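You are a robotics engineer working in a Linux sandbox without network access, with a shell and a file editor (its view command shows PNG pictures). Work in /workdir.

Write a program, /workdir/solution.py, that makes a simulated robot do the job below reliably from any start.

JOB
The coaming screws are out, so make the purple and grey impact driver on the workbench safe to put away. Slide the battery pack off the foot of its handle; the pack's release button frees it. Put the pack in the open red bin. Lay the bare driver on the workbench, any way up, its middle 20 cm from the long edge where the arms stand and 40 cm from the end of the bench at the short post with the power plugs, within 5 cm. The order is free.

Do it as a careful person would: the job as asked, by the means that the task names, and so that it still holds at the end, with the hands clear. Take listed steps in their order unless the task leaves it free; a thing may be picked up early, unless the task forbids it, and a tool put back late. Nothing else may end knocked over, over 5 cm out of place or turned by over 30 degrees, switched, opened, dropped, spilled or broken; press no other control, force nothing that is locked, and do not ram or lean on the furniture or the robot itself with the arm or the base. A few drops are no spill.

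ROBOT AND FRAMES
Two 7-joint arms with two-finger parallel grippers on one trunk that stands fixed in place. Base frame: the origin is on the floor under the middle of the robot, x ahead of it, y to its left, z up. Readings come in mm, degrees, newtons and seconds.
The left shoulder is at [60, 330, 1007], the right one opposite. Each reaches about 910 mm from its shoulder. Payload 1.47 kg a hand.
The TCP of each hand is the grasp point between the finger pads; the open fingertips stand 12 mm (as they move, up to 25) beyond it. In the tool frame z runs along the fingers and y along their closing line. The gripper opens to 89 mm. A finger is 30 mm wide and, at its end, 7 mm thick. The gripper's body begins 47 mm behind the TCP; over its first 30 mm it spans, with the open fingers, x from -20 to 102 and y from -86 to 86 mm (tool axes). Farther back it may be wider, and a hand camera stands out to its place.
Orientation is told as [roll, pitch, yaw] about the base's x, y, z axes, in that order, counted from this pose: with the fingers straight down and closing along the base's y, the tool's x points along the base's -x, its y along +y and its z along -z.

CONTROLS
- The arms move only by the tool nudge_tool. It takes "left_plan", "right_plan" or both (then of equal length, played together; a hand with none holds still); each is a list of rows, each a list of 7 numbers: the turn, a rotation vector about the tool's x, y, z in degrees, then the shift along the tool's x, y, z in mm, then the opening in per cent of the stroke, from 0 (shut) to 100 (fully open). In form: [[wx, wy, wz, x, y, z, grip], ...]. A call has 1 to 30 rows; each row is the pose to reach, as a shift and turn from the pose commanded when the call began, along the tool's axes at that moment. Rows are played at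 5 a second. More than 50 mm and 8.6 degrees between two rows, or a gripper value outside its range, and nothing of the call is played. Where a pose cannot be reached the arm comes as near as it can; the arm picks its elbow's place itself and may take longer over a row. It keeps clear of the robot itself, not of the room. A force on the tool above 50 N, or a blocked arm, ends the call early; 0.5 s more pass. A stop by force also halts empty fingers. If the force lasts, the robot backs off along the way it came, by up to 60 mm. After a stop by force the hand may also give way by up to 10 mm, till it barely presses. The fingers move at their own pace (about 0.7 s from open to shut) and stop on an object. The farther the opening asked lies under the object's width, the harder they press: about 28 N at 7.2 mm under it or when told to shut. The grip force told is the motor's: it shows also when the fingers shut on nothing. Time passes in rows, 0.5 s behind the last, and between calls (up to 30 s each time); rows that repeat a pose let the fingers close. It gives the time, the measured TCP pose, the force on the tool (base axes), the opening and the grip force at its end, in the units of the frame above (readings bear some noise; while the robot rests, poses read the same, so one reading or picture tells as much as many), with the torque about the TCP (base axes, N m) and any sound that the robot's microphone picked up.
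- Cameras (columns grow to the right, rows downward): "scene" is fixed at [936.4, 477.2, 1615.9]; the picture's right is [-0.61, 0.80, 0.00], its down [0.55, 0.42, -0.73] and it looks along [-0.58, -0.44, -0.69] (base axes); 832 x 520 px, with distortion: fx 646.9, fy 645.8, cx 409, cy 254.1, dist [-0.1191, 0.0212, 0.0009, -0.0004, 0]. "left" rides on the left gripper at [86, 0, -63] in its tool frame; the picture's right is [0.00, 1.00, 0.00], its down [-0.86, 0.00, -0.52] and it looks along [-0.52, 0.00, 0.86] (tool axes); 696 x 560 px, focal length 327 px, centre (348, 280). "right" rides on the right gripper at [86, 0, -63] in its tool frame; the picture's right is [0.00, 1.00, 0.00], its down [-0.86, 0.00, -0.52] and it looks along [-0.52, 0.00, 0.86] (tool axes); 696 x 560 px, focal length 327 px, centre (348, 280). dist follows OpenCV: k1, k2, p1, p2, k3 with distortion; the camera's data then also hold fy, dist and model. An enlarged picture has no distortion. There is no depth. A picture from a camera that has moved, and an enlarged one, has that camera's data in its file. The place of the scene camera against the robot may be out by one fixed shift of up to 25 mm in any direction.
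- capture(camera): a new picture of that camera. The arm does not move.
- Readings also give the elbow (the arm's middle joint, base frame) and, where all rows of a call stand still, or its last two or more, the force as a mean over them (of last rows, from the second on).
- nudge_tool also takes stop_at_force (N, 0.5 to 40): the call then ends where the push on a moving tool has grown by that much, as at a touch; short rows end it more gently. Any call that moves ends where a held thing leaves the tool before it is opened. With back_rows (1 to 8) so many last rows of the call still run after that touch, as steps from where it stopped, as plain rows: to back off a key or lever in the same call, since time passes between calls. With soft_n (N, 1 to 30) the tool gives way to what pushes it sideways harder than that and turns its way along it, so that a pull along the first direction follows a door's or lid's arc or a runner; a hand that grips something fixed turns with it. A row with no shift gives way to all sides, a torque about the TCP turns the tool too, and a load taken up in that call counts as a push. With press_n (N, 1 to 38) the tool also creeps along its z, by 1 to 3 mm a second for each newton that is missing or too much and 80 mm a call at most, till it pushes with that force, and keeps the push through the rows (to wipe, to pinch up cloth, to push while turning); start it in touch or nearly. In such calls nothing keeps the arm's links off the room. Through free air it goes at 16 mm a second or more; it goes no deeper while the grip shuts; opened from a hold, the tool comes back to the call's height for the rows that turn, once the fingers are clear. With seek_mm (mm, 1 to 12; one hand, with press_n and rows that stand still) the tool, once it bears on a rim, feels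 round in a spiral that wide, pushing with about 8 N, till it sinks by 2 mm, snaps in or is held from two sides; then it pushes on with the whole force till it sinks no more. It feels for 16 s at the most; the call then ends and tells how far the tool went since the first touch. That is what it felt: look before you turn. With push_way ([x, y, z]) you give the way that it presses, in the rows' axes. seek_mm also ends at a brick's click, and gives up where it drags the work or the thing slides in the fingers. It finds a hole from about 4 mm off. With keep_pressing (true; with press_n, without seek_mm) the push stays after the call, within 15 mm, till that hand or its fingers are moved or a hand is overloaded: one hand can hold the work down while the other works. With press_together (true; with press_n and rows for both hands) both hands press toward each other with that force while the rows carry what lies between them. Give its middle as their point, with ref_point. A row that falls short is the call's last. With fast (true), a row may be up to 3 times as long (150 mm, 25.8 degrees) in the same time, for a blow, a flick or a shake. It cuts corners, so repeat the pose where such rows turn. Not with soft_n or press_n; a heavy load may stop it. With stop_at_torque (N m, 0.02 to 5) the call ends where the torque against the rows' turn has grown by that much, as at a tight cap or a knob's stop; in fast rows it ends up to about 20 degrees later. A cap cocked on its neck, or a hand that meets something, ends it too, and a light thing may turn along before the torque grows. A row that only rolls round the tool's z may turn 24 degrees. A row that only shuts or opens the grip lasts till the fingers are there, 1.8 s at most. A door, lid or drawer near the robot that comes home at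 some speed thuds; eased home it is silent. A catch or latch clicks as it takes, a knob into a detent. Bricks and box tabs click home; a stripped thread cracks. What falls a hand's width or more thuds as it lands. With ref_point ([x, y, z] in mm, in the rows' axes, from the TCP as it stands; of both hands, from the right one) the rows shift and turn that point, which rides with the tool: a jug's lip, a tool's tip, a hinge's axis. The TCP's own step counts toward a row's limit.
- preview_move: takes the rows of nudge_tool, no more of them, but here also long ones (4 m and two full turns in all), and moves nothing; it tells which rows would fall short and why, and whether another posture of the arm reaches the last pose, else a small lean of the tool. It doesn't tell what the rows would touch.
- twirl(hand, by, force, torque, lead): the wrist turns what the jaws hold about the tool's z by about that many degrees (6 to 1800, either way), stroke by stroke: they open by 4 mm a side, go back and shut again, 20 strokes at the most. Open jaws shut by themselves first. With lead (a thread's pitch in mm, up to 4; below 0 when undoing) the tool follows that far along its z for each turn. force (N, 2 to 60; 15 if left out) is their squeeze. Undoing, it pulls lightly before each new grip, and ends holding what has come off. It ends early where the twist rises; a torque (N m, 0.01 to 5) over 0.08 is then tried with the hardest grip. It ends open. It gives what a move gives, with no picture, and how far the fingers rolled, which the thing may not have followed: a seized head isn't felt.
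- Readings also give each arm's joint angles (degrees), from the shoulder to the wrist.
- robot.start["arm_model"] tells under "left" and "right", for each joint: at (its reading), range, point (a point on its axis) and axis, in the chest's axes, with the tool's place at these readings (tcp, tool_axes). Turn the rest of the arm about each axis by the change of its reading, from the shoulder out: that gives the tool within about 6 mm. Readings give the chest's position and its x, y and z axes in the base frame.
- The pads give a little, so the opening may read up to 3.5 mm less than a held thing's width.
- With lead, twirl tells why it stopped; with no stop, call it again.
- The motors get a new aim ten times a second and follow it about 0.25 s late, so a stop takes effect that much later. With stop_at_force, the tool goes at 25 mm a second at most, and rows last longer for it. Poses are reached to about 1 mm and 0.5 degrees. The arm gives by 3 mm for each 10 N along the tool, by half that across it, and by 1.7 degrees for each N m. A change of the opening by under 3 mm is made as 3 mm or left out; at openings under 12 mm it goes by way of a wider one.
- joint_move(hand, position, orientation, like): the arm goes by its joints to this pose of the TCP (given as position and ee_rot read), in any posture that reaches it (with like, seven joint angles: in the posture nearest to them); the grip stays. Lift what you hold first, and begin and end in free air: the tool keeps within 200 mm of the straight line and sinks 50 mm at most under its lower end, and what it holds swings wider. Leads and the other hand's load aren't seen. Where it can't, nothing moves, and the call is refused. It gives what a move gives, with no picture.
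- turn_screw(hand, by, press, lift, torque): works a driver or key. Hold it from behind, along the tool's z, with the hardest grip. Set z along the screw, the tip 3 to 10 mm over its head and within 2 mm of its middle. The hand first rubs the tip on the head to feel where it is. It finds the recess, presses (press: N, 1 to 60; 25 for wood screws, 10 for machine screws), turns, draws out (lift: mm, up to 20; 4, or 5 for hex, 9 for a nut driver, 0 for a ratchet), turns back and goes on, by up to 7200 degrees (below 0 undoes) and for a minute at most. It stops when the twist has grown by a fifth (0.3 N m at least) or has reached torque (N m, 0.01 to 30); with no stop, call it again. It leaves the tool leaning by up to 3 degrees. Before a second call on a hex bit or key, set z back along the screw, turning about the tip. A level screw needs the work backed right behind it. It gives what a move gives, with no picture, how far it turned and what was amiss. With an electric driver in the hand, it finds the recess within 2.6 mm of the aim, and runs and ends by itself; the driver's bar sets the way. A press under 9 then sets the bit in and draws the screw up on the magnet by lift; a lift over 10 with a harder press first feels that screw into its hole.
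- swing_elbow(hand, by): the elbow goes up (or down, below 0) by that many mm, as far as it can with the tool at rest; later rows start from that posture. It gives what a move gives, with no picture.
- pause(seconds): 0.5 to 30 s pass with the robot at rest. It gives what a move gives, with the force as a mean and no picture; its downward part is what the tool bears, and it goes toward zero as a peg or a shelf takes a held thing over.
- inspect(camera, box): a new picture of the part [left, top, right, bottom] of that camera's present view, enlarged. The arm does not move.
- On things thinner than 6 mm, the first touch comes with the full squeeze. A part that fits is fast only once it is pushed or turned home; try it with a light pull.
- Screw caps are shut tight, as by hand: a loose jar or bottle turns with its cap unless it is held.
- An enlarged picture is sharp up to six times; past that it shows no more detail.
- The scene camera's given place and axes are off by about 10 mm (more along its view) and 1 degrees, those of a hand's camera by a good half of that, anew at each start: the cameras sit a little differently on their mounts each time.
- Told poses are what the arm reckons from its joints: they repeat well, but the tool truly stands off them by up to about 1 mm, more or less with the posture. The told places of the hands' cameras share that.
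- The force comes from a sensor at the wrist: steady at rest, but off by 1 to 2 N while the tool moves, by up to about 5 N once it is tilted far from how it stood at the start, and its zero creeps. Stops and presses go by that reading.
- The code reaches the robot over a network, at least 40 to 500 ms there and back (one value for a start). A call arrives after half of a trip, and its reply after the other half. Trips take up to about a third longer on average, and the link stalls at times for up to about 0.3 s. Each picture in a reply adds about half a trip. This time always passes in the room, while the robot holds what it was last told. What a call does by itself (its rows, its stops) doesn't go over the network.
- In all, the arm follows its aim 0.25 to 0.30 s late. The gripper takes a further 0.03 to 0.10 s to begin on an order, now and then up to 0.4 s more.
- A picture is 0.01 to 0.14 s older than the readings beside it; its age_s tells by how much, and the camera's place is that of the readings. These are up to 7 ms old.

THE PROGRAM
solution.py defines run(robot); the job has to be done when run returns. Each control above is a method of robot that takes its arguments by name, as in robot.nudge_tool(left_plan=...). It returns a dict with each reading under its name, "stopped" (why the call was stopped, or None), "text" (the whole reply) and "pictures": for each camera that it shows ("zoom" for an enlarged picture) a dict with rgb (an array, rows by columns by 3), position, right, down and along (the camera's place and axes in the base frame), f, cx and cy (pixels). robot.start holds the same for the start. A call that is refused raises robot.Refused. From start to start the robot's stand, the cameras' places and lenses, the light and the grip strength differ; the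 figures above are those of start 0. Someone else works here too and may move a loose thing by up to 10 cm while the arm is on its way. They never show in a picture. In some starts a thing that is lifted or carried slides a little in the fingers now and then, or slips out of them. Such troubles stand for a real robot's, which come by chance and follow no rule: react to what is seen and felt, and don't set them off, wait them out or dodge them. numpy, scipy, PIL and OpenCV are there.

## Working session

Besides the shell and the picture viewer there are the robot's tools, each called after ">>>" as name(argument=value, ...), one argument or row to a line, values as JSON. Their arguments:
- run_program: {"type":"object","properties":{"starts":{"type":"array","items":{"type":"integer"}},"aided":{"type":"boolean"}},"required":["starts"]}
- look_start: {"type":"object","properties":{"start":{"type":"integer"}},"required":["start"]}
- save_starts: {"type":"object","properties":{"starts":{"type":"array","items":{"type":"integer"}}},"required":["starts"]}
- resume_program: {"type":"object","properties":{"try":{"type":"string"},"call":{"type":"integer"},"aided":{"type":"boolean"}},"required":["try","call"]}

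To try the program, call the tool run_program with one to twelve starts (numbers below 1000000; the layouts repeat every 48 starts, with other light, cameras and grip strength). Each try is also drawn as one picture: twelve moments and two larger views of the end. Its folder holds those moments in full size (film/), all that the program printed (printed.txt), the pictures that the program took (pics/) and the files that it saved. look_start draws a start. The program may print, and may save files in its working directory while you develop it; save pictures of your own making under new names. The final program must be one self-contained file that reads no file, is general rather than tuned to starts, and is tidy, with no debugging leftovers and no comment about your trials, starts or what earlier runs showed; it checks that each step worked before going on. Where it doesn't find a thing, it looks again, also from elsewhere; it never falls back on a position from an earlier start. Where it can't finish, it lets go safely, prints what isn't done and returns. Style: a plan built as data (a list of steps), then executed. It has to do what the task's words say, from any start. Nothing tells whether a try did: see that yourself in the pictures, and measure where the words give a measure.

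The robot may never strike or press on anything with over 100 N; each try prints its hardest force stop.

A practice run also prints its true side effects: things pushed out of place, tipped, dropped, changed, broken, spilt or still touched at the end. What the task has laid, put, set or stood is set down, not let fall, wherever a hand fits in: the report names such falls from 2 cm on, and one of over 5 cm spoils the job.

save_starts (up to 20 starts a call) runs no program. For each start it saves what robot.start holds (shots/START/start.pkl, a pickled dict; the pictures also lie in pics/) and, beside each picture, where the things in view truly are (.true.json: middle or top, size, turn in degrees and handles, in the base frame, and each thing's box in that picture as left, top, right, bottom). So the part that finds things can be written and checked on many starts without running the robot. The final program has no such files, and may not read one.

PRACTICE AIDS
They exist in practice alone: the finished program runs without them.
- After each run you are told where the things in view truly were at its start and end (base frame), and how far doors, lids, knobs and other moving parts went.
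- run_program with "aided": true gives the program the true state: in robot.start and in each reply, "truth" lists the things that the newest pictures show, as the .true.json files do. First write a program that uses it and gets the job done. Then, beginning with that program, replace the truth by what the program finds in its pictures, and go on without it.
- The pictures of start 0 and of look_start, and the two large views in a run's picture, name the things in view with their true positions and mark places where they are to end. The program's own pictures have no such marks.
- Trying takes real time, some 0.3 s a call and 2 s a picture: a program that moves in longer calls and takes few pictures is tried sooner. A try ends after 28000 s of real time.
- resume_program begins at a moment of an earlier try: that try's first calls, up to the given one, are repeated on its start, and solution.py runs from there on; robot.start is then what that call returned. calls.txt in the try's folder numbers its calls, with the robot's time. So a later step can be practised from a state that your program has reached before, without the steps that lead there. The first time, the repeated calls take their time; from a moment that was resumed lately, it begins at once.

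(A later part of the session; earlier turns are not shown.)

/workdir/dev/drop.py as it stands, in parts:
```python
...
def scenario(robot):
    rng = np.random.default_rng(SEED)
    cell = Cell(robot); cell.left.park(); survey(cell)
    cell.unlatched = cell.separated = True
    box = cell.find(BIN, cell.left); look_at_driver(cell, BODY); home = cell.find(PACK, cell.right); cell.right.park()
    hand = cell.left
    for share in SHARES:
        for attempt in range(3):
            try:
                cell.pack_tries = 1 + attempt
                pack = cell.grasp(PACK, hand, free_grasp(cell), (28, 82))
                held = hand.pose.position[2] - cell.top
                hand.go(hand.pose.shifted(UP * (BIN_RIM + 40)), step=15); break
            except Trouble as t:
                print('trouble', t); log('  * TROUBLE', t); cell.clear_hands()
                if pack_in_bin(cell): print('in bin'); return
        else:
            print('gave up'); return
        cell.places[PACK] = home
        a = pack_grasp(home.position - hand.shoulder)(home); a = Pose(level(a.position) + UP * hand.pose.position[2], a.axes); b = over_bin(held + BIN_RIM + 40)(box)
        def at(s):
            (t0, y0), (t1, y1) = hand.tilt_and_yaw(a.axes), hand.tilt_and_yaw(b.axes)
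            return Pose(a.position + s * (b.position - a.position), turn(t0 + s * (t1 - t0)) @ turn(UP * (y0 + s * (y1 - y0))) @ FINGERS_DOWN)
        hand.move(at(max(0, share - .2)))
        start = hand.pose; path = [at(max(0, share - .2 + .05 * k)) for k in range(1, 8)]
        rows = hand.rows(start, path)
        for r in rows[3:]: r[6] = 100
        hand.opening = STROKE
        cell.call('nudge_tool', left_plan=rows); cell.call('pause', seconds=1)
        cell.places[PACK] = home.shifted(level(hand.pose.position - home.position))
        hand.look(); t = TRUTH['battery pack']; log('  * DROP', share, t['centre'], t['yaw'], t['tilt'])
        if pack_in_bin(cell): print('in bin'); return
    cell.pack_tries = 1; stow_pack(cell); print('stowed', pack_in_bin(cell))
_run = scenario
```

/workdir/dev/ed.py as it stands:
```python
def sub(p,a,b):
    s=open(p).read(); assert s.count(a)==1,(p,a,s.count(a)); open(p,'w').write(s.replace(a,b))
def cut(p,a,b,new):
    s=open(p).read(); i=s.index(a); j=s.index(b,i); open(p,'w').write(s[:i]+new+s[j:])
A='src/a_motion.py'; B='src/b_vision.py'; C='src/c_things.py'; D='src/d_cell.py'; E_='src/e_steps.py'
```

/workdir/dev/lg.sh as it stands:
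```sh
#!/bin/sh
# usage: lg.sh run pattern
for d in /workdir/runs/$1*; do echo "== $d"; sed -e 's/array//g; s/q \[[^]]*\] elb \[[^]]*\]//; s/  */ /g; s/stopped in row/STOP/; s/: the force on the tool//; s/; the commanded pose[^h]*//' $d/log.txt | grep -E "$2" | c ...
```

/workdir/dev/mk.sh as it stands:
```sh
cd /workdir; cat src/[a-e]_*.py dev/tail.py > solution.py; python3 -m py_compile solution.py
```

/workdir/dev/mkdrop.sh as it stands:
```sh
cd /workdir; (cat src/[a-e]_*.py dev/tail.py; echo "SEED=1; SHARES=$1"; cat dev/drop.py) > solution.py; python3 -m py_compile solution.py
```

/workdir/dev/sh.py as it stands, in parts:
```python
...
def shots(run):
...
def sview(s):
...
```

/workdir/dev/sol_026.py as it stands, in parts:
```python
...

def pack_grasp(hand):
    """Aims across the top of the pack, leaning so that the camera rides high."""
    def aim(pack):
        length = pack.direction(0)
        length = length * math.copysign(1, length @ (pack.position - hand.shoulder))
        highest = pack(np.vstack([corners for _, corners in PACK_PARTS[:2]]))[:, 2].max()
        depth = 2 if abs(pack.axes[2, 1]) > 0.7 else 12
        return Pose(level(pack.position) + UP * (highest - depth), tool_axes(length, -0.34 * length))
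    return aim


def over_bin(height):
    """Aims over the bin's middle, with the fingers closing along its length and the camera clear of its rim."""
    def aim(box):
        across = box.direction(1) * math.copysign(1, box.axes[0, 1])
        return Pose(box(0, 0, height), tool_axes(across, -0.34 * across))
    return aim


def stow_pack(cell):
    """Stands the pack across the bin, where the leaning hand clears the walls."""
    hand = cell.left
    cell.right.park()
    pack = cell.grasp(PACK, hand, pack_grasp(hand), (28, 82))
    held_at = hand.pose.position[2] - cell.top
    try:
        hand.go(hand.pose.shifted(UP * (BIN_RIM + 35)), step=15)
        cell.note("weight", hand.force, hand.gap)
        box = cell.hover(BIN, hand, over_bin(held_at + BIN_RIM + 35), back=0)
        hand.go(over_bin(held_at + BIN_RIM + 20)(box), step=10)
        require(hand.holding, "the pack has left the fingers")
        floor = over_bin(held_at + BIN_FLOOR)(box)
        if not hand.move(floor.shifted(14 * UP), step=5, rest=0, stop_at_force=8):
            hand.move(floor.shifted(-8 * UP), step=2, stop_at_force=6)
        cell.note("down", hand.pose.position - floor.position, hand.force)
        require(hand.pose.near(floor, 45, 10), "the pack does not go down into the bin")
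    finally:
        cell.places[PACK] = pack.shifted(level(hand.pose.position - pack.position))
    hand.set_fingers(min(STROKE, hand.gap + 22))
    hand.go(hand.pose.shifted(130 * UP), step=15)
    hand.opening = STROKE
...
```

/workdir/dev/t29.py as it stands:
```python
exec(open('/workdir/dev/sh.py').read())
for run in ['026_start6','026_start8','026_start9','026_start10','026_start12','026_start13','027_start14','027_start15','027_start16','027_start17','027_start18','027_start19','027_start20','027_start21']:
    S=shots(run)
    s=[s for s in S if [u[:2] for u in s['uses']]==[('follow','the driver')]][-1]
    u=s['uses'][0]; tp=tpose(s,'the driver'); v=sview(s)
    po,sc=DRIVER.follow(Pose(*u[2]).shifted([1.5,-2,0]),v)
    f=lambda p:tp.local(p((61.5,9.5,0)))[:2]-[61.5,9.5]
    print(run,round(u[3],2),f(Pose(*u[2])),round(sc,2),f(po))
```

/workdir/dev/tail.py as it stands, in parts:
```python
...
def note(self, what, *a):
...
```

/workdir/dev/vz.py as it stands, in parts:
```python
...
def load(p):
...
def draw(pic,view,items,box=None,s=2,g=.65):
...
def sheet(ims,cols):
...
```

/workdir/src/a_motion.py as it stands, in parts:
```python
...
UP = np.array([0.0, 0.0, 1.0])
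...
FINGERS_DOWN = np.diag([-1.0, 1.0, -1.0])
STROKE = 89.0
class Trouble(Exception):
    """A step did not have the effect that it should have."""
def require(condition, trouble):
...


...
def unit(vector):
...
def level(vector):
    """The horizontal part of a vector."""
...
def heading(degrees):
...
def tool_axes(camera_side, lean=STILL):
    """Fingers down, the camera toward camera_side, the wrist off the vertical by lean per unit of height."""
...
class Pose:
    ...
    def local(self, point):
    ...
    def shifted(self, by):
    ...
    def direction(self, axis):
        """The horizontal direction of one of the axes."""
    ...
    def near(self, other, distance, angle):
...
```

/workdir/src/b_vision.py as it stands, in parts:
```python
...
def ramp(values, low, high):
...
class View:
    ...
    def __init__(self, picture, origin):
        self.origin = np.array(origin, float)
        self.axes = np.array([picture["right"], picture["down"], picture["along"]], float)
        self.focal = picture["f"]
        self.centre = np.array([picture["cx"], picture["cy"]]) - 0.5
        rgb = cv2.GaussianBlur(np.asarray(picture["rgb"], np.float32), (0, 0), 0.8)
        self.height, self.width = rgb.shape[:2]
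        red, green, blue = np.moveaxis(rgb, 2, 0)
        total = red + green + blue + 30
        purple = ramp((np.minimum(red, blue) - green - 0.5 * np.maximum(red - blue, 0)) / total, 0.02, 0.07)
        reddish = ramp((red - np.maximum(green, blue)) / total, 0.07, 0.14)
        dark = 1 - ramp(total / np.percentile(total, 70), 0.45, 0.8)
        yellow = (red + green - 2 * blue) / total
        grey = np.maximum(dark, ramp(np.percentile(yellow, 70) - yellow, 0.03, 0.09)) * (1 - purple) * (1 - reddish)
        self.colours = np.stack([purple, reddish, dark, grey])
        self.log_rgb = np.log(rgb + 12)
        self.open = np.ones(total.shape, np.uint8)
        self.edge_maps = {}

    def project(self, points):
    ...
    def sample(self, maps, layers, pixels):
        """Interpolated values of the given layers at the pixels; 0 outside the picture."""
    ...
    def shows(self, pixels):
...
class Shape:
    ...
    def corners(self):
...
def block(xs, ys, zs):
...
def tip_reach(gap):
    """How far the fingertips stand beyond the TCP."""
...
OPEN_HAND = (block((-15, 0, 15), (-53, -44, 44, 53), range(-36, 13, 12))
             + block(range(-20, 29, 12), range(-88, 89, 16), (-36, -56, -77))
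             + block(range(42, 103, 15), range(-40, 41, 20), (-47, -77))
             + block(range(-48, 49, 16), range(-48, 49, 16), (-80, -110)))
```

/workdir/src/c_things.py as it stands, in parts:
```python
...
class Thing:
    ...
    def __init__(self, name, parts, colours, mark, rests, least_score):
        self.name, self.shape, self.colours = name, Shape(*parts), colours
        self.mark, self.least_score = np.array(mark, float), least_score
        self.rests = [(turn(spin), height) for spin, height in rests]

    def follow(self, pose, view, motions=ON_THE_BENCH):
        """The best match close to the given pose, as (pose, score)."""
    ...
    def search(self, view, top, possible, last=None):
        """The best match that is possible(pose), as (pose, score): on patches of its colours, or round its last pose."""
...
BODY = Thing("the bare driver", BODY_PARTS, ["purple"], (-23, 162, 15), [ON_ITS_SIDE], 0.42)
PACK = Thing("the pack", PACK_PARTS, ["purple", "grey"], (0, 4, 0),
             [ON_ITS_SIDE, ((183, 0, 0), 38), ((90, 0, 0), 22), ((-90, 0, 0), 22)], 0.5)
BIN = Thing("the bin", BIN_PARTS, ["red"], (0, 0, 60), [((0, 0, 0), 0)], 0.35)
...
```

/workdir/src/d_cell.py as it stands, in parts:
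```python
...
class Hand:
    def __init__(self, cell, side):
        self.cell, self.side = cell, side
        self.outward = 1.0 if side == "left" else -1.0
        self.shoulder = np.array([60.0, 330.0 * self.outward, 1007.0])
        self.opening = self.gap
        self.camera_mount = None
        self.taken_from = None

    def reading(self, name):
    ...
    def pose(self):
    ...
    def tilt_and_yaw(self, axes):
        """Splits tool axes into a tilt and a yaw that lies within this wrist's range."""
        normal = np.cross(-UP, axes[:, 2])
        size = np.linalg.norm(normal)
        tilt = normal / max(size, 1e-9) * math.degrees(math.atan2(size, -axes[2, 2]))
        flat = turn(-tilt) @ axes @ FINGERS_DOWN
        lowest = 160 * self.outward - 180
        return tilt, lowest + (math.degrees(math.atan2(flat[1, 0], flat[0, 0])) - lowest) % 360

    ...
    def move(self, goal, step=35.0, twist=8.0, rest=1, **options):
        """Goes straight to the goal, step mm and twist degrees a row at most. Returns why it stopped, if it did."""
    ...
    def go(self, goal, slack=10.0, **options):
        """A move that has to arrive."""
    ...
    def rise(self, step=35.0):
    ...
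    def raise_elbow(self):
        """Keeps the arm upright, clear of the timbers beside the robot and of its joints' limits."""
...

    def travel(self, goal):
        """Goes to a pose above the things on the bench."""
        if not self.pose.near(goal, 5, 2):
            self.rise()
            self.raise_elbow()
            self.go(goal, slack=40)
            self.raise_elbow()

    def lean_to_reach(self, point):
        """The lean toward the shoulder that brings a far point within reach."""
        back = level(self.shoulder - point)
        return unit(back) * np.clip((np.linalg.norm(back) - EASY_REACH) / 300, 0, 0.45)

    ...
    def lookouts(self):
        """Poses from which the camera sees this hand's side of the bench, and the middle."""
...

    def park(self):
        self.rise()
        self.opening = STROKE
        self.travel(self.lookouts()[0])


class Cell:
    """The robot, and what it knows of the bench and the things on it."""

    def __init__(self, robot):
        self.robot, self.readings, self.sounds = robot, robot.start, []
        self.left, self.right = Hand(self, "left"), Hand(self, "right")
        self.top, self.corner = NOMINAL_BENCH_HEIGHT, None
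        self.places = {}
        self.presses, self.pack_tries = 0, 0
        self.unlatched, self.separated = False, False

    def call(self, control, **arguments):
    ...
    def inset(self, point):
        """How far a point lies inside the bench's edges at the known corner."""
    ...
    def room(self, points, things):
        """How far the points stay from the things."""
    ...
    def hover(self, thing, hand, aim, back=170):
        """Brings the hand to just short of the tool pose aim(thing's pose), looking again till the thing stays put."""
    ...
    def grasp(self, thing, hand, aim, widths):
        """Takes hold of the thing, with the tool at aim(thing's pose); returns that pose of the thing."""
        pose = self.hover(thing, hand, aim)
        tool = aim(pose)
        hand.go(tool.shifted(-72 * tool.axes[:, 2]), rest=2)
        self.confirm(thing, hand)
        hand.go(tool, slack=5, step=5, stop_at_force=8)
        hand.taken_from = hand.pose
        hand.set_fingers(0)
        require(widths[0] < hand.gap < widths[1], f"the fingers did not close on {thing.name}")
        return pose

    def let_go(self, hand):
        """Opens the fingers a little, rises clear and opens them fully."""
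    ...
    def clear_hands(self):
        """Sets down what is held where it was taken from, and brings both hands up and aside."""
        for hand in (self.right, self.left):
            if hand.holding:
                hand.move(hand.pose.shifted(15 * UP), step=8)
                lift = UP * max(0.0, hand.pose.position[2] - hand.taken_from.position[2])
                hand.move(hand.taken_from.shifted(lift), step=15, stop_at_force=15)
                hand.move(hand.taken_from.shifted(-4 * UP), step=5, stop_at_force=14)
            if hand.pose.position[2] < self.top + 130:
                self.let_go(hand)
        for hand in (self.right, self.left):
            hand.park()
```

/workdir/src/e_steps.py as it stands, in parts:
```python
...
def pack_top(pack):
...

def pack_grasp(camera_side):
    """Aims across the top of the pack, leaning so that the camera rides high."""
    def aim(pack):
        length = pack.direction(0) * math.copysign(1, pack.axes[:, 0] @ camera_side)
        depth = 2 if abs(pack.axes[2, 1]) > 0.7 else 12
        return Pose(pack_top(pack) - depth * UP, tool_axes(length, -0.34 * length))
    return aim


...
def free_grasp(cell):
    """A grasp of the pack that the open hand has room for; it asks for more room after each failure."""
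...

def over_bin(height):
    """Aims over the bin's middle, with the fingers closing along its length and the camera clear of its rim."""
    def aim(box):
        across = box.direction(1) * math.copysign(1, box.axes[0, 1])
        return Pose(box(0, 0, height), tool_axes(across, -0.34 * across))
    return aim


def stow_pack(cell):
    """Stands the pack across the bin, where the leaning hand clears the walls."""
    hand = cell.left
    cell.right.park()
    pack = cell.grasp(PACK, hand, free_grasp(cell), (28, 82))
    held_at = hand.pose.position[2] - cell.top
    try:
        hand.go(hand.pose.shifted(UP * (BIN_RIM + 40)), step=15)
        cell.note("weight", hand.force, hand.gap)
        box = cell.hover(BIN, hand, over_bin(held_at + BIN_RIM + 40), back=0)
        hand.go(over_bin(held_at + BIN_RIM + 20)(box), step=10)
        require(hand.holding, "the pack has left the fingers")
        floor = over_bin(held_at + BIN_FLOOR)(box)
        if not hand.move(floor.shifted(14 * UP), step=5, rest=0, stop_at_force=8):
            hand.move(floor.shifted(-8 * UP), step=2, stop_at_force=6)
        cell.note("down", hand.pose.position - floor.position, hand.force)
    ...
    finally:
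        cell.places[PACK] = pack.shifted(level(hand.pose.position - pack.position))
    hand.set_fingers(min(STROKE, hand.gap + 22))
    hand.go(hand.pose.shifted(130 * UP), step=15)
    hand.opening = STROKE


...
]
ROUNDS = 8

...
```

```bash
cd /workdir && python3 - <<'E'
exec(open('dev/ed.py').read())
sub(D,'lowest = 160 * self.outward - 180','lowest = 140 * self.outward - 180')
sub(D,'''        self.opening = self.gap
''','''        self.opening = self.gap
        self.first_posture = self.reading("joint angles").tolist()
''')
cut(D,'    def park(self','class Cell','''    def park(self):
        """Takes the open hand aside; an arm that has wound itself up goes there by its joints."""
        self.rise()
        self.opening = STROKE
        goal = self.lookouts()[0]
        try:
            self.travel(goal)
        except Trouble:
            self.move(Pose(level(self.pose.position) + UP * goal.position[2], self.pose.axes))
            angles = Rotation.from_matrix(goal.axes @ FINGERS_DOWN).as_euler("xyz", degrees=True)
            self.cell.call("joint_move", hand=self.side, position=goal.position.tolist(), orientation=angles.tolist(),
                           like=self.first_posture)


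''')
sub(D,'''        for hand in (self.right, self.left):
            if hand.holding:''','''        self.call("pause", seconds=1)
        for hand in (self.right, self.left):
            if hand.holding:''')
cut(E_,'def pack_grasp','def over_bin','''def pack_grasp(hand):
    """Aims across the top of the pack, leaning so that the camera rides high."""
    outward = hand.cell.places[PACK].position - hand.shoulder

    def aim(pack):
        length = pack.direction(0) * math.copysign(1, pack.axes[:, 0] @ outward)
        depth = 2 if abs(pack.axes[2, 1]) > 0.7 else 12
        return Pose(pack_top(pack) - depth * UP, tool_axes(length, -0.34 * length))
    return aim


def room_to_grasp(cell, pack):
    return cell.room(pack_grasp(cell.left)(pack)(OPEN_HAND), (BIN, BODY))


def draw_pack_out(cell, pack):
    """Sets the shut fingertips on the pack and draws it away from the bin, the driver and the bench's edge."""
    def merit(way):
        on_the_way, there = pack.shifted(0.3 * way), pack.shifted(way)
        return (2 * min(cell.room(on_the_way(PACK.shape.corners), (BIN, BODY)), 10)
                + min(room_to_grasp(cell, there), cell.inset(there.position) - 60))

    hand, box = cell.left, cell.places[BIN]
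    way = max((65 * heading(degrees) for degrees in range(0, 360, 20)), key=merit)
    nearest = box(np.clip(box.local(pack.position), BIN.shape.corners.min(0), BIN.shape.corners.max(0)))
    require(np.linalg.norm(level(pack.position - nearest)) > 5, "the pack lies on the bin's wall")
    away = unit(level(pack.position - nearest))
    axes = tool_axes(away, 0.2 * away)
    touch = Pose(pack_top(pack) - tip_reach(0) * axes[:, 2], axes)
    hand.opening = 0
    hand.travel(touch.shifted(130 * UP))
    hand.move(touch.shifted(-15 * UP), step=4, stop_at_force=4)
    require(hand.pose.near(touch, 25, 10), "the fingers do not get down to the pack")
    hand.move(hand.pose.shifted(way), step=5, press_n=6)
    cell.note("drawn", way, hand.force, hand.pose.position - touch.position)
    cell.places[PACK] = pack.shifted(way)
    cell.let_go(hand)


def make_room(cell):
    """Sees to it that the open hand fits round the pack."""
    for _ in range(4):
        pack = cell.hover(PACK, cell.left, pack_grasp(cell.left))
        cell.note("room", room_to_grasp(cell, pack))
        if room_to_grasp(cell, pack) > cell.margin:
            return
        draw_pack_out(cell, pack)
    raise Trouble("there is no room for the fingers round the pack")


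''')
sub(E_,'''    pack = cell.grasp(PACK, hand, free_grasp(cell), (28, 82))
''','''    make_room(cell)
    pack = cell.grasp(PACK, hand, pack_grasp(hand), (28, 82))
''')
sub(D,'self.presses, self.pack_tries = 0, 0\n        self.unlatched, self.separated = False, False','self.margin = 3.0\n        self.presses, self.unlatched, self.separated = 0, False, False')
sub(D,'''        hand.go(tool, slack=5, step=5, stop_at_force=8)
        hand.taken_from''','''        if hand.move(tool, step=5, stop_at_force=8):
            self.margin += 8
            raise Trouble(f"something is in the way of the fingers at {thing.name}")
        require(hand.pose.near(tool, 5, 5), f"the hand does not reach {thing.name}")
        hand.taken_from''')
sub(E_,'ROUNDS = 8','ROUNDS = 12')
p='dev/drop.py'
sub(p,'''                cell.pack_tries = 1 + attempt
                pack = cell.grasp(PACK, hand, free_grasp(cell), (28, 82))''','''                make_room(cell)
                pack = cell.grasp(PACK, hand, pack_grasp(hand), (28, 82))''')
sub(p,'for attempt in range(3)','for attempt in range(5)')
sub(p,'a = pack_grasp(home.position - hand.shoulder)(home)','a = pack_grasp(hand)(home)')
sub(p,'cell.pack_tries = 1; ','')
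sub(p,"print('trouble', t); ","")
E
sh dev/mkdrop.sh "[.66,.7,.73,.76]"; tail -4 runs/031_start17/calls.txt
```

```text
280 562.6 s swing_elbow
281 564.3 s nudge_tool
282 565.3 s swing_elbow
283 566.0 s nudge_tool
```

```bash
cd /workdir && sed -i 's/cell = Cell(robot); cell.left.park()/cell = Cell(robot); cell.left.first_posture = [74.9, -28.1, -30.2, 102.4, -14.0, 102.0, -135.3]; cell.left.park()/; s/home = cell.find(PACK, cell.right); cell.right.park()/cell.find(PACK, cell.right); cell.right.park(); home = Pose((497, -107, 838), turn(UP * -125) @ PACK.rests[0][0])/' dev/drop.py && sh dev/mkdrop.sh "[.66,.7,.73,.76]"
```

```text
(no output)
```

>>> resume_program(
  try="runs/031_start17",
  call=283,
  aided=true,
)

```text
start 17: the program ran to its end; ended at 881 s after 162 calls; force stops 0; side effects: battery was dropped, not set down; battery pack was let fall 16 cm into its place; picture: runs/032_start17/film.png
truly, at the start (base frame, mm): impact driver middle [596.0, -33.0, 832.0], turned 44.0 degrees; battery pack middle [670.0, -103.0, 838.0], turned 44.0 degrees; parts bin middle [520.0, 250.0, 862.0], turned -180.0 degrees; impact driver chuck middle [596.0, 50.0, 829.0], turned to -0.0 degrees (shut 0.0, open 360.0); impact driver direction switch middle [575.0, -15.0, 835.0], slid to -4.0 (shut -4.0, open 4.0); impact driver trigger middle [600.0, -11.0, 832.0], slid to -0.0 (shut 0.0, open 8.0)
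truly, at the end (base frame, mm): impact driver middle [656.0, -105.0, 831.0], turned -117.0 degrees; battery pack middle [520.0, 11.0, 822.0], turned 95.0 degrees; parts bin middle [518.0, 286.0, 862.0], turned 178.0 degrees; staging bench top top [596.0, -20.0, 800.0], turned 90.0 degrees; impact driver pack release button middle [515.0, 68.0, 818.0], slid to -0.0 (shut 0.0, open 4.0); wooden wedge middle [720.0, 340.0, 809.0], turned -180.0 degrees; wooden wedge middle [720.0, 386.0, 809.0], turned -180.0 degrees; impact driver chuck middle [682.0, -184.0, 828.0], turned to -0.0 degrees (shut 0.0, open 360.0); wooden wedge middle [720.0, 432.0, 809.0], turned -180.0 degrees; impact driver trigger middle [659.0, -127.0, 831.0], slid to -0.0 (shut 0.0, open 8.0); impact driver direction switch middle [681.0, -115.0, 834.0], slid to -3.9 (shut -4.0, open 4.0); old bronze screw middle [693.0, 527.0, 809.0], turned 104.0 degrees; forward toe rail middle [838.0, -352.0, 819.0], turned 90.0 degrees; old bronze screw middle [713.0, 528.0, 809.0], turned 94.0 degrees; screw tray middle [709.0, 538.0, 816.0], turned -178.0 degrees; old bronze screw middle [732.0, 528.0, 809.0], turned 84.0 degrees
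truly, parts that move: impact driver chuck turns from 0 (shut) to 360 (open) degrees: -0 at the start, -0 to -0 on the way, -0 at the end; impact driver direction switch slides from -4 (shut) to 4 (open) mm: -4 at the start, -4 to -3.9 on the way, -3.9 at the end; impact driver trigger slides from 0 (shut) to 8 (open) mm: -0 at the start, -0 to -0 on the way, -0 at the end; impact driver pack release button slides from 0 (shut) to 4 (open) mm: -0 at the start, -0 to -0 on the way, -0 at the end
gave up
top 799.7 cams [ 2.8  0.6 -3.5] [ 5.1 -0.1 -7.3] presses 0
```

```bash
cd /workdir && head -8 runs/032*/log.txt | sed -e 's/array//g; s/  */ /g' | cut -c1-130; sh dev/lg.sh 032 "\*|STOP" 110 | cut -c1-110
```

```text
580 nudge l [ 292. 352. 1174.] yaw 136 F [ 0.3 -0.1 0.2] g 88.7 q [-168 -94 13 90 10 158 161] elb [ 351 278 1038] 
582 nudge l [ 292. 352. 1120.] yaw 136 F [ 0. -0.1 0.2] g 88.7 q [-167 -104 13 101 12 158 160] elb [352 277 984] 
586 joint l [ 540. 360. 1120.] yaw 230 F [-0.3 -0.5 -0.6] g 88.7 q [ 29 2 -33 90 1 89 46] elb [ 122 329 1298] 
591 nudge r [ 520. -260. 1170.] yaw -115 F [ 0.3 0.1 -0.4] g 88.7 q [ 14 1 -5 82 0 97 -57] elb [ 118 -321 1299] 
593 nudge r [ 459. -349. 1170.] yaw -140 F [ 0.3 0. -0.3] g 88.7 q [ 8 -12 -9 96 -2 96 -41] elb [ 50 -340 1304] 
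 * bench [ 371.6 -695.9 800. ] -1.0 0 [-13.4 -5.9 0. ]
596 nudge r [ 487. -369. 852.] yaw -140 F [ 0.5 0. -0.5] g 88.7 q [ 6 2 -11 135 1 43 -45] elb [ 123 -334 1298] 
600 nudge r [ 488. -368. 812.] yaw -140 F [ 0.2 -0.3 0.2] g 88.7 q [ 6 8 -11 137 2 36 -47] elb [ 150 -331 1291] stopped in row 19 
== /workdir/runs/032_start17
 * bench [ 371.6 -695.9 800. ] -1.0 0 [-13.4 -5.9 0. ]
600 nudge r [ 488. -368. 812.] yaw -140 F [ 0.2 -0.3 0.2] g 88.7 STOP 19 (right hand) changed by as much as wa
 * room -11.768026425231596
638 nudge l [528. 91. 870.] yaw 89 F [-0.6 -0.1 0.4] g 0.0 STOP 5 (left hand) changed by as much as was askedh
 * drawn [-11.3 -64. 0. ] [-1.4 3.6 7.8] [-10. -61.2 2.7]
 * room 38.03265840705052
 * TROUBLE the pack has moved
 * hidden floor 0.0
 * room 5.1360552911927755
 * DROP 0.66 [485.0, 26.0, 822.0] 48.0 180
 * hidden floor 0.0
 * room 38.7139544748628
 * DROP 0.7 [520.0, 11.0, 822.0] 95.0 0
 * hidden floor 0.0
 * room 73.60301771595479
 * TROUBLE the hand does not reach the pack
 * hidden floor 0.0
 * room 68.7266958099963
 * TROUBLE the hand does not reach the pack
 * hidden floor 0.0
 * room 73.92457255973198
 * TROUBLE the hand does not reach the pack
 * hidden floor 0.0
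 * room 73.96552098951176
 * TROUBLE the hand does not reach the pack
 * hidden floor 0.0
 * room 75.09086309134977
 * TROUBLE the hand does not reach the pack
 * hidden floor 0.0
```

```bash
cd /workdir && grep -B9 -m2 "does not reach" runs/032*/log.txt | sed -e 's/array//g; s/  */ /g' | cut -c1-130; grep -E "search.*the bin" runs/032*/log.txt | sed -e 's/array//g; s/  */ /g' | cut -c1-70 | head -5;  grep -B8 -m1 "has moved" runs/032*/log.txt | sed -e 's/array//g; s/  */ /g' | cut -c1-130
```

```text
 search #31 the pack 0.71 (([717., 535., 822.]), 0) err u 504.3 v -242.4 yaw -94.9 tilt 0
 follow #31 the pack 0.70 (([718., 535., 822.]), 0) err u 504.3 v -242.5 yaw -94.7 tilt 0
 * room 73.60301771595479
755 nudge l [ 663. 534. 1002.] yaw 180 F [-0.7 -0.9 -0.4] g 88.4 q [-15 18 -6 93 11 51 -26] elb [ 196 373 1268] 
 search #32 the pack 0.69 (([717., 535., 822.]), 0) err u 504.7 v -242.4 yaw -94.9 tilt 0
 follow #32 the pack 0.69 (([717., 535., 822.]), 0) err u 504.7 v -242.4 yaw -94.9 tilt 0
760 nudge l [694. 536. 909.] yaw 180 F [-0.9 -0.7 -0.8] g 88.4 q [-15 29 -5 93 13 41 -28] elb [ 241 384 1237] 
 follow #33 the pack 0.64 (([718., 538., 822.]), -1) err u 507.6 v -243.7 yaw -95.6 tilt 0
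764 nudge l [718. 537. 846.] yaw 180 F [-2.7 -0.2 4.5] g 89.6 q [-15 38 -4 89 14 35 -28] elb [ 274 392 1204] 
 * TROUBLE the hand does not reach the pack
--
 search #36 the pack 0.70 (([712., 540., 822.]), 0) err u 510.5 v -237.3 yaw -94.7 tilt 0
 follow #36 the pack 0.70 (([718., 534., 822.]), 0) err u 504.1 v -242.8 yaw -94.9 tilt 0
 * room 68.7266958099963
782 nudge l [ 658. 540. 1003.] yaw 180 F [-0.8 -1. -0.1] g 88.4 q [ -1 19 -24 94 18 52 -31] elb [ 201 354 1268] 
 search #37 the pack 0.68 (([718., 534., 822.]), 1) err u 504.0 v -242.7 yaw -94.3 tilt 0
 follow #37 the pack 0.68 (([718., 534., 822.]), 1) err u 504.0 v -242.8 yaw -94.4 tilt 0
786 nudge l [694. 534. 909.] yaw 181 F [-1.2 -1.2 -0.5] g 88.4 q [ -3 30 -20 93 23 42 -33] elb [ 250 357 1234] 
 follow #38 the pack 0.64 (([719., 534., 822.]), 0) err u 503.3 v -243.7 yaw -94.7 tilt 0
790 nudge l [719. 536. 846.] yaw 181 F [-2.3 0. 4.9] g 89.6 q [ -5 40 -17 88 26 37 -34] elb [ 284 364 1200] 
 * TROUBLE the hand does not reach the pack
 search #4 the bin 0.62 (([516., 272., 800.]), 89) err u -0.6 v 1.4 ya
 search #12 the bin 0.62 (([518., 274., 800.]), 89) err u 0.7 v -0.8 y
 search #19 the bin 0.63 (([518., 278., 800.]), 88) err u 1.3 v -0.1 y
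 search #26 the bin 0.63 (([518., 287., 800.]), 88) err u 0.7 v -0.1 y
 search #34 the bin 0.62 (([518., 287., 800.]), 88) err u 0.8 v -0.2 y
 search #9 the pack 0.56 (([521., 35., 822.]), 87) err u 1.9 v 0.7 yaw -179.6 tilt 0
 follow #9 the pack 0.55 (([520., 35., 822.]), -93) err u 1.8 v 0.6 yaw 0.4 tilt 0
 * room 38.03265840705052
651 nudge l [ 523. 89. 1002.] yaw 87 F [ 0.4 -0.5 -0.3] g 88.7 q [ 35 4 -15 109 21 63 -82] elb [ 127 300 1295] 
 search #10 the pack 0.57 (([521., 35., 822.]), -93) err u 1.9 v 1.0 yaw 0.4 tilt 0
 follow #10 the pack 0.57 (([521., 35., 822.]), 87) err u 2.2 v 1.2 yaw -179.6 tilt 0
655 nudge l [521. 60. 909.] yaw 87 F [ 0.9 -0.2 -0.7] g 88.7 q [ 36 12 -12 115 26 50 -85] elb [ 156 274 1283] 
 follow #11 the pack 0.18 (([499., 10., 822.]), -100) err u -68.0 v 4.2 yaw -8.2 tilt 0
 * TROUBLE the pack has moved
```

```bash
cd /workdir && sed -n '/DROP 0.7 /,/room 73/p' runs/032*/log.txt | sed -e 's/array//g; s/  */ /g; s/q \[.*//' | cut -c1-110; cat > dev/t30.py <<'E'
exec(open('/workdir/dev/sh.py').read())
S=shots('031'); M=S[0]['mount']
S=pickle.load(open(glob.glob('/workdir/runs/032*/shots.pkl')[0],'rb')); ims=[]
for i in [28,29,30,31]:
    s=S[i]; s['pic']['rgb']=cv2.imdecode(s['pic']['rgb'],1); v=sview(s); u=[u for u in s['uses'] if u[2] is not None]
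    ims.append(cv2.resize(draw(s['pic'],v,[(PACK.shape,Pose(*u[0][2]))] if u else [],s=1),None,fx=.55,fy=.55,interpolation=cv2.INTER_AREA))
sheet(ims,4)
E
python3 dev/t30.py
```

```text
 * DROP 0.7 [520.0, 11.0, 822.0] 95.0 0
736 nudge l [ 457. 281. 1060.] yaw 178 F [-1. -1.2 -0.5] g 88.4 
 search #26 the bin 0.63 (([518., 287., 800.]), 88) err u 0.7 v -0.1 yaw -0.3 tilt 0
 follow #26 the bin 0.63 (([518., 287., 800.]), 88) err u 0.7 v -0.1 yaw -0.3 tilt 0
 * hidden floor 0.0
740 nudge l [ 482. 170. 1026.] yaw 235 F [-0.9 -0.2 -0.6] g 88.4 
 search #28 the pack 0.45 (([517., 13., 822.]), 96) err u 1.9 v 2.8 yaw 0.5 tilt 0
 follow #28 the pack 0.08 (([523., 226., 838.]), -139) err u 214.1 v -21.8 yaw 125.6 tilt 0
744 nudge l [ 541. 359. 1120.] yaw 230 F [-0.4 -0.8 -0.5] g 88.4 
 search #29 the pack 0.57 (([716., 367., 822.]), 0) err u 337.8 v -226.5 yaw -95.0 tilt 0
 follow #29 the pack 0.07 (([496., 223., 838.]), -139) err u 213.1 v 5.9 yaw 126.0 tilt 0
747 nudge l [ 661. 368. 1003.] yaw 180 F [-0.8 -1.2 -0.2] g 88.4 
 search #30 the pack 0.58 (([718., 525., 822.]), 0) err u 494.3 v -242.0 yaw -94.7 tilt 0
 follow #30 the pack 0.53 (([726., 362., 822.]), -1) err u 332.0 v -235.6 yaw -95.7 tilt 0
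752 nudge l [ 664. 524. 1002.] yaw 180 F [-0.9 -1.1 -0.8] g 88.4 
 search #31 the pack 0.71 (([717., 535., 822.]), 0) err u 504.3 v -242.4 yaw -94.9 tilt 0
 follow #31 the pack 0.70 (([718., 535., 822.]), 0) err u 504.3 v -242.5 yaw -94.7 tilt 0
 * room 73.60301771595479
```

View /workdir/dev/m.png

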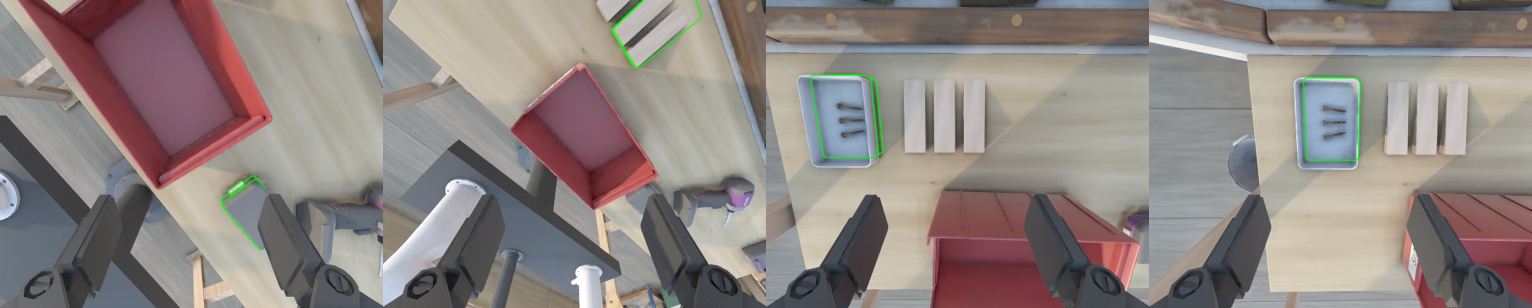

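```bash
cd /workdir && cat > dev/t31.py <<'E'
exec(open('/workdir/dev/sh.py').read())
R={'pack':[],'tray':[],'wedge':[],'side':[],'handle':[]}
for d in sorted(glob.glob('/workdir/runs/02[5-9]*/shots.pkl')+glob.glob('/workdir/runs/03*/shots.pkl')):
    S=pickle.load(open(d,'rb'))
    for s in S:
        if s.get('mount') is None or 'parts bin' not in s['truth']: continue
        s['pic']['rgb']=cv2.imdecode(s['pic']['rgb'],1); v=sview(s); tot=np.exp(v.log_rgb).sum(2)-6; ref=np.percentile(tot,70)
        def m(k,p):
            px=v.project(np.array(p,float))
            if v.shows(px).all(): R[k].append(np.median(v.sample(tot,0,px[None]))/ref)
        T=s['truth']; t=T.get('battery pack')
        if t and t['tilt']==0 and t['centre'][2]<824 and 'battery pack' in s['seen']: m('pack',np.array(t['centre'])+block((-20,0,20),(-20,0,20),[22]))
        if s['gap']>80 and 'screw tray' in s['seen']: m('tray',np.array(T['screw tray']['centre'])+block((-40,35),(-25,0,25),[-10]))
        if s['gap']>80 and 'wooden wedge' in s['seen']: m('wedge',np.array(T['wooden wedge']['centre'])+block((-30,0,30),(-8,8),[3]))
for k,r in R.items():
    if r: print(k,len(r),np.round(np.percentile(r,[0,5,25,50,75,95,100]),2).tolist())
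E
python3 dev/t31.py
```

```text
pack 67 [0.56, 0.61, 0.7, 0.76, 0.78, 0.79, 0.8]
tray 16 [0.99, 1.0, 1.0, 1.06, 1.07, 1.07, 1.08]
wedge 11 [1.22, 1.24, 1.26, 1.26, 1.26, 1.27, 1.27]
```

```bash
cd /workdir && python3 - <<'E'
exec(open('dev/ed.py').read())
cut(B,'        dark = 1 - ramp','        self.colours = ','''        brightness = total / np.percentile(total, 70)
        dark = 1 - ramp(brightness, 0.45, 0.8)
        yellow = (red + green - 2 * blue) / total
        pale = ramp(np.percentile(yellow, 70) - yellow, 0.03, 0.09) * (1 - ramp(brightness, 0.86, 0.98))
        grey = np.maximum(dark, pale) * (1 - purple) * (1 - reddish)
''')
sub(E_,'''        cell.places[PACK] = pack.shifted(level(hand.pose.position - pack.position))
''','''        cell.places[PACK] = pack.shifted(level(hand.pose.position - pack.position) / 2)
''')
sub(E_,'''    """Stands the pack across the bin, where the leaning hand clears the walls."""''','''    """Stands the pack across the bin, where the leaning hand clears the walls.

    If it is lost on the way, it is looked for round the middle of the stretch covered."""''')
cut(D,'    def park(self','class Cell','''    def park(self):
        self.rise()
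        self.opening = STROKE
        self.travel(self.lookouts()[0])


''')
cut(D,'    def travel(self','    def lean_to','''    def unwind(self):
        """An arm close to its joints' limits swings wide in straight moves; it returns to a good posture by its joints."""
        joints = self.reading("joint angles")
        if abs(joints[2]) > 85 or abs(joints[6]) > 165:
            goal = self.lookouts()[0]
            self.move(Pose(level(self.pose.position) + UP * goal.position[2], self.pose.axes))
            angles = Rotation.from_matrix(goal.axes @ FINGERS_DOWN).as_euler("xyz", degrees=True)
            self.cell.call("joint_move", hand=self.side, position=goal.position.tolist(), orientation=angles.tolist(),
                           like=self.first_posture)

    def travel(self, goal):
        """Goes to a pose above the things on the bench."""
        if not self.pose.near(goal, 5, 2):
            self.rise()
            self.raise_elbow()
            self.unwind()
            self.go(goal, slack=40)
            self.raise_elbow()

''')
sub('dev/drop.py','level(hand.pose.position - home.position))','level(hand.pose.position - home.position) / 2)')
E
python3 dev/t29.py | head -7; cat > dev/t32.py <<'E'
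exec(open('/workdir/dev/sh.py').read())
S=pickle.load(open(glob.glob('/workdir/runs/032*/shots.pkl')[0],'rb'))
for i in [9,10,28,29,30,31,33]:
    s=S[i]; s['pic']['rgb']=cv2.imdecode(s['pic']['rgb'],1); v=sview(s)
    po,sc=PACK.search(v,800,lambda p:p.position[0]>385 and p.position[1]>-300); u=s['uses'][0]
    print(i,round(sc,2),po.position,'follow',round(PACK.follow(Pose(*u[2]),v)[1],2))
E
python3 dev/t32.py; sh dev/mkdrop.sh "[.72,.76,.8,.84]"
```

```text
026_start6 0.52 [1.3 1.1] 0.52 [1.4 1. ]
026_start8 0.51 [0.8 1.4] 0.51 [0.9 1.6]
026_start9 0.54 [ 1.4 -1. ] 0.54 [ 1.3 -0.9]
026_start10 0.54 [ 0.8 -0.5] 0.54 [ 0.8 -0.6]
026_start12 0.57 [0.5 0.7] 0.58 [0.4 0.8]
026_start13 0.62 [0.9 0.2] 0.61 [0.9 0.3]
027_start14 0.55 [1.1 0.7] 0.55 [1.2 0.6]
9 0.56 [520.6  35.1 822. ] follow 0.56
10 0.57 [521.   35.1 822. ] follow 0.57
28 0.45 [517.   12.6 822. ] follow 0.49
29 0.43 [625.6 -54.1 822. ] follow 0.41
30 0.45 [851.4 385.7 822. ] follow 0.49
31 0.44 [676.3 686.2 822. ] follow 0.56
33 0.42 [763.2 520.5 822. ] follow 0.54
```

>>> resume_program(
  try="runs/031_start17",
  call=280,
  aided=true,
)

```text
start 17: the program ran to its end; ended at 729 s after 84 calls; force stops 1, the hardest at 50 N; side effects: parts bin was pushed out of place; battery was dropped, not set down; battery pack was let fall 15 cm into its place; picture: runs/033_start17/film.png
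truly, at the start (base frame, mm): impact driver middle [596.0, -33.0, 832.0], turned 44.0 degrees; battery pack middle [670.0, -103.0, 838.0], turned 44.0 degrees; parts bin middle [520.0, 250.0, 862.0], turned -180.0 degrees; impact driver chuck middle [596.0, 50.0, 829.0], turned to -0.0 degrees (shut 0.0, open 360.0); impact driver direction switch middle [575.0, -15.0, 835.0], slid to -4.0 (shut -4.0, open 4.0); impact driver trigger middle [600.0, -11.0, 832.0], slid to -0.0 (shut 0.0, open 8.0)
truly, at the end (base frame, mm): impact driver middle [657.0, -105.0, 831.0], turned -117.0 degrees; battery pack middle [507.0, 316.0, 826.0], turned 24.0 degrees; parts bin middle [509.0, 343.0, 862.0], turned -180.0 degrees; impact driver pack release button middle [559.0, 338.0, 829.0], slid to -0.0 (shut 0.0, open 4.0); wooden wedge middle [720.0, 340.0, 809.0], turned -180.0 degrees; wooden wedge middle [720.0, 386.0, 809.0], turned -180.0 degrees; wooden wedge middle [720.0, 432.0, 809.0], turned -180.0 degrees; impact driver chuck middle [683.0, -184.0, 828.0], turned to -0.0 degrees (shut 0.0, open 360.0); impact driver trigger middle [660.0, -127.0, 831.0], slid to -0.0 (shut 0.0, open 8.0); old bronze screw middle [694.0, 530.0, 809.0], turned 102.0 degrees; impact driver direction switch middle [682.0, -115.0, 834.0], slid to -3.9 (shut -4.0, open 4.0); old bronze screw middle [713.0, 530.0, 809.0], turned 92.0 degrees; screw tray middle [710.0, 540.0, 816.0], turned -180.0 degrees; forward toe rail middle [838.0, -352.0, 819.0], turned 90.0 degrees; old bronze screw middle [733.0, 530.0, 809.0], turned 82.0 degrees
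truly, parts that move: impact driver chuck turns from 0 (shut) to 360 (open) degrees: -0 at the start, -0 to -0 on the way, -0 at the end; impact driver direction switch slides from -4 (shut) to 4 (open) mm: -4 at the start, -4 to -3.9 on the way, -3.9 at the end; impact driver trigger slides from 0 (shut) to 8 (open) mm: -0 at the start, -0 to -0 on the way, -0 at the end; impact driver pack release button slides from 0 (shut) to 4 (open) mm: -0 at the start, -0 to -0 on the way, -0 at the end
in bin
top 799.9 cams [ 2.8  0.5 -3.7] [ 5.2  0.  -7.2] presses 0
```

```bash
cd /workdir && head -4 runs/033*/log.txt | sed -e 's/array//g; s/  */ /g' | cut -c1-130; sh dev/lg.sh 033 "\*|STOP|search.*pack" 110 | cut -c1-110
```

```text
571 nudge l [ 540. 360. 1119.] yaw 230 F [-0.4 -0.2 -0.3] g 88.7 q [ 18 2 -22 90 1 89 46] elb [ 122 331 1298] 
575 nudge r [ 520. -260. 1170.] yaw -115 F [ 0.2 -0.2 -0.7] g 88.7 q [ 14 1 -5 82 0 97 -56] elb [ 117 -321 1299] 
577 nudge r [ 460. -350. 1170.] yaw -140 F [ 0.4 0. -0.6] g 88.7 q [ 8 -12 -9 96 -2 96 -41] elb [ 52 -340 1304] 
 * bench [ 371.6 -695.9 800. ] -1.0 0 [-13.4 -5.9 0. ]
== /workdir/runs/033_start17
 * bench [ 371.6 -695.9 800. ] -1.0 0 [-13.4 -5.9 0. ]
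584 nudge r [ 488. -367. 812.] yaw -140 F [0.1 0. 0.2] g 88.7 STOP 19 (right hand) changed by as much as was a
 search #7 the pack 0.60 (([498., -81., 838.]), 52) err u 1.5 v -1.0 yaw 179.0 tilt 86
 search #8 the pack 0.63 (([501., -83., 838.]), 53) err u 1.6 v 2.5 yaw 179.7 tilt 86
 * room 5.49590225530444
 search #9 the pack 0.64 (([501., -82., 838.]), 53) err u 1.1 v 2.4 yaw -180.0 tilt 86
 * DROP 0.72 [419.0, -10.0, 822.0] 20.0 0
 * hidden floor 0.0
 search #14 the pack 0.55 (([417., -9., 822.]), -160) err u -1.4 v 1.9 yaw 179.7 tilt 0
 search #15 the pack 0.59 (([418., -8., 822.]), 20) err u -0.2 v 1.9 yaw 0.0 tilt 0
 * room 87.14241999921634
 search #16 the pack 0.59 (([418., -8., 822.]), 20) err u -0.1 v 1.8 yaw 0.0 tilt 0
 * DROP 0.76 [546.0, 167.0, 822.0] -87.0 0
 * hidden floor 0.0
 search #21 the pack 0.55 (([544., 168., 822.]), 94) err u -1.4 v -1.7 yaw -179.3 tilt 0
 search #22 the pack 0.63 (([547., 166., 822.]), 94) err u 1.5 v 1.4 yaw -179.4 tilt 0
 * room -12.642906361579861
695 nudge l [548. 161. 871.] yaw 90 F [-0.8 0. 0. ] g 0.0 STOP 5 (left hand) changed by as much as was askedhe
 * drawn [ 11.3 -64. 0. ] [-1. 0.4 7.6] [ 13.1 -65. 2.7]
 search #23 the pack 0.60 (([561., 101., 822.]), -88) err u 1.4 v 1.9 yaw -0.7 tilt 0
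 * room 41.57979332113942
 search #24 the pack 0.60 (([561., 101., 822.]), -87) err u 1.0 v 2.0 yaw -0.3 tilt 0
 * DROP 0.8 [507.0, 316.0, 826.0] 24.0 180
 * hidden floor 0.24521203830369356
```

```bash
cd /workdir && grep -E "search.*the bin|DROP" runs/033*/log.txt | sed -e 's/array//g; s/  */ /g' | cut -c1-70; grep -c "limit" runs/033*/log.txt; ls runs/033_start17; grep -n -i "stop\|force" runs/033_start17/calls.txt | head
```

```text
 search #4 the bin 0.59 (([507., 330., 800.]), 89) err u 1.9 v 1.2 yaw
 * DROP 0.72 [419.0, -10.0, 822.0] 20.0 0
 search #12 the bin 0.63 (([509., 330., 800.]), 89) err u 1.3 v 0.3 ya
 * DROP 0.76 [546.0, 167.0, 822.0] -87.0 0
 search #19 the bin 0.63 (([511., 342., 800.]), 90) err u 0.9 v -0.2 y
 * DROP 0.8 [507.0, 316.0, 826.0] 24.0 180
 search #27 the bin 0.63 (([509., 344., 800.]), 90) err u 1.3 v 0.2 ya
0
calls.txt
film
film.png
log.txt
pics
printed.txt
shots.pkl
solution.py
```

```bash
cd /workdir && sh dev/mk.sh && cp solution.py dev/sol_034.py
```

```text
(no output)
```

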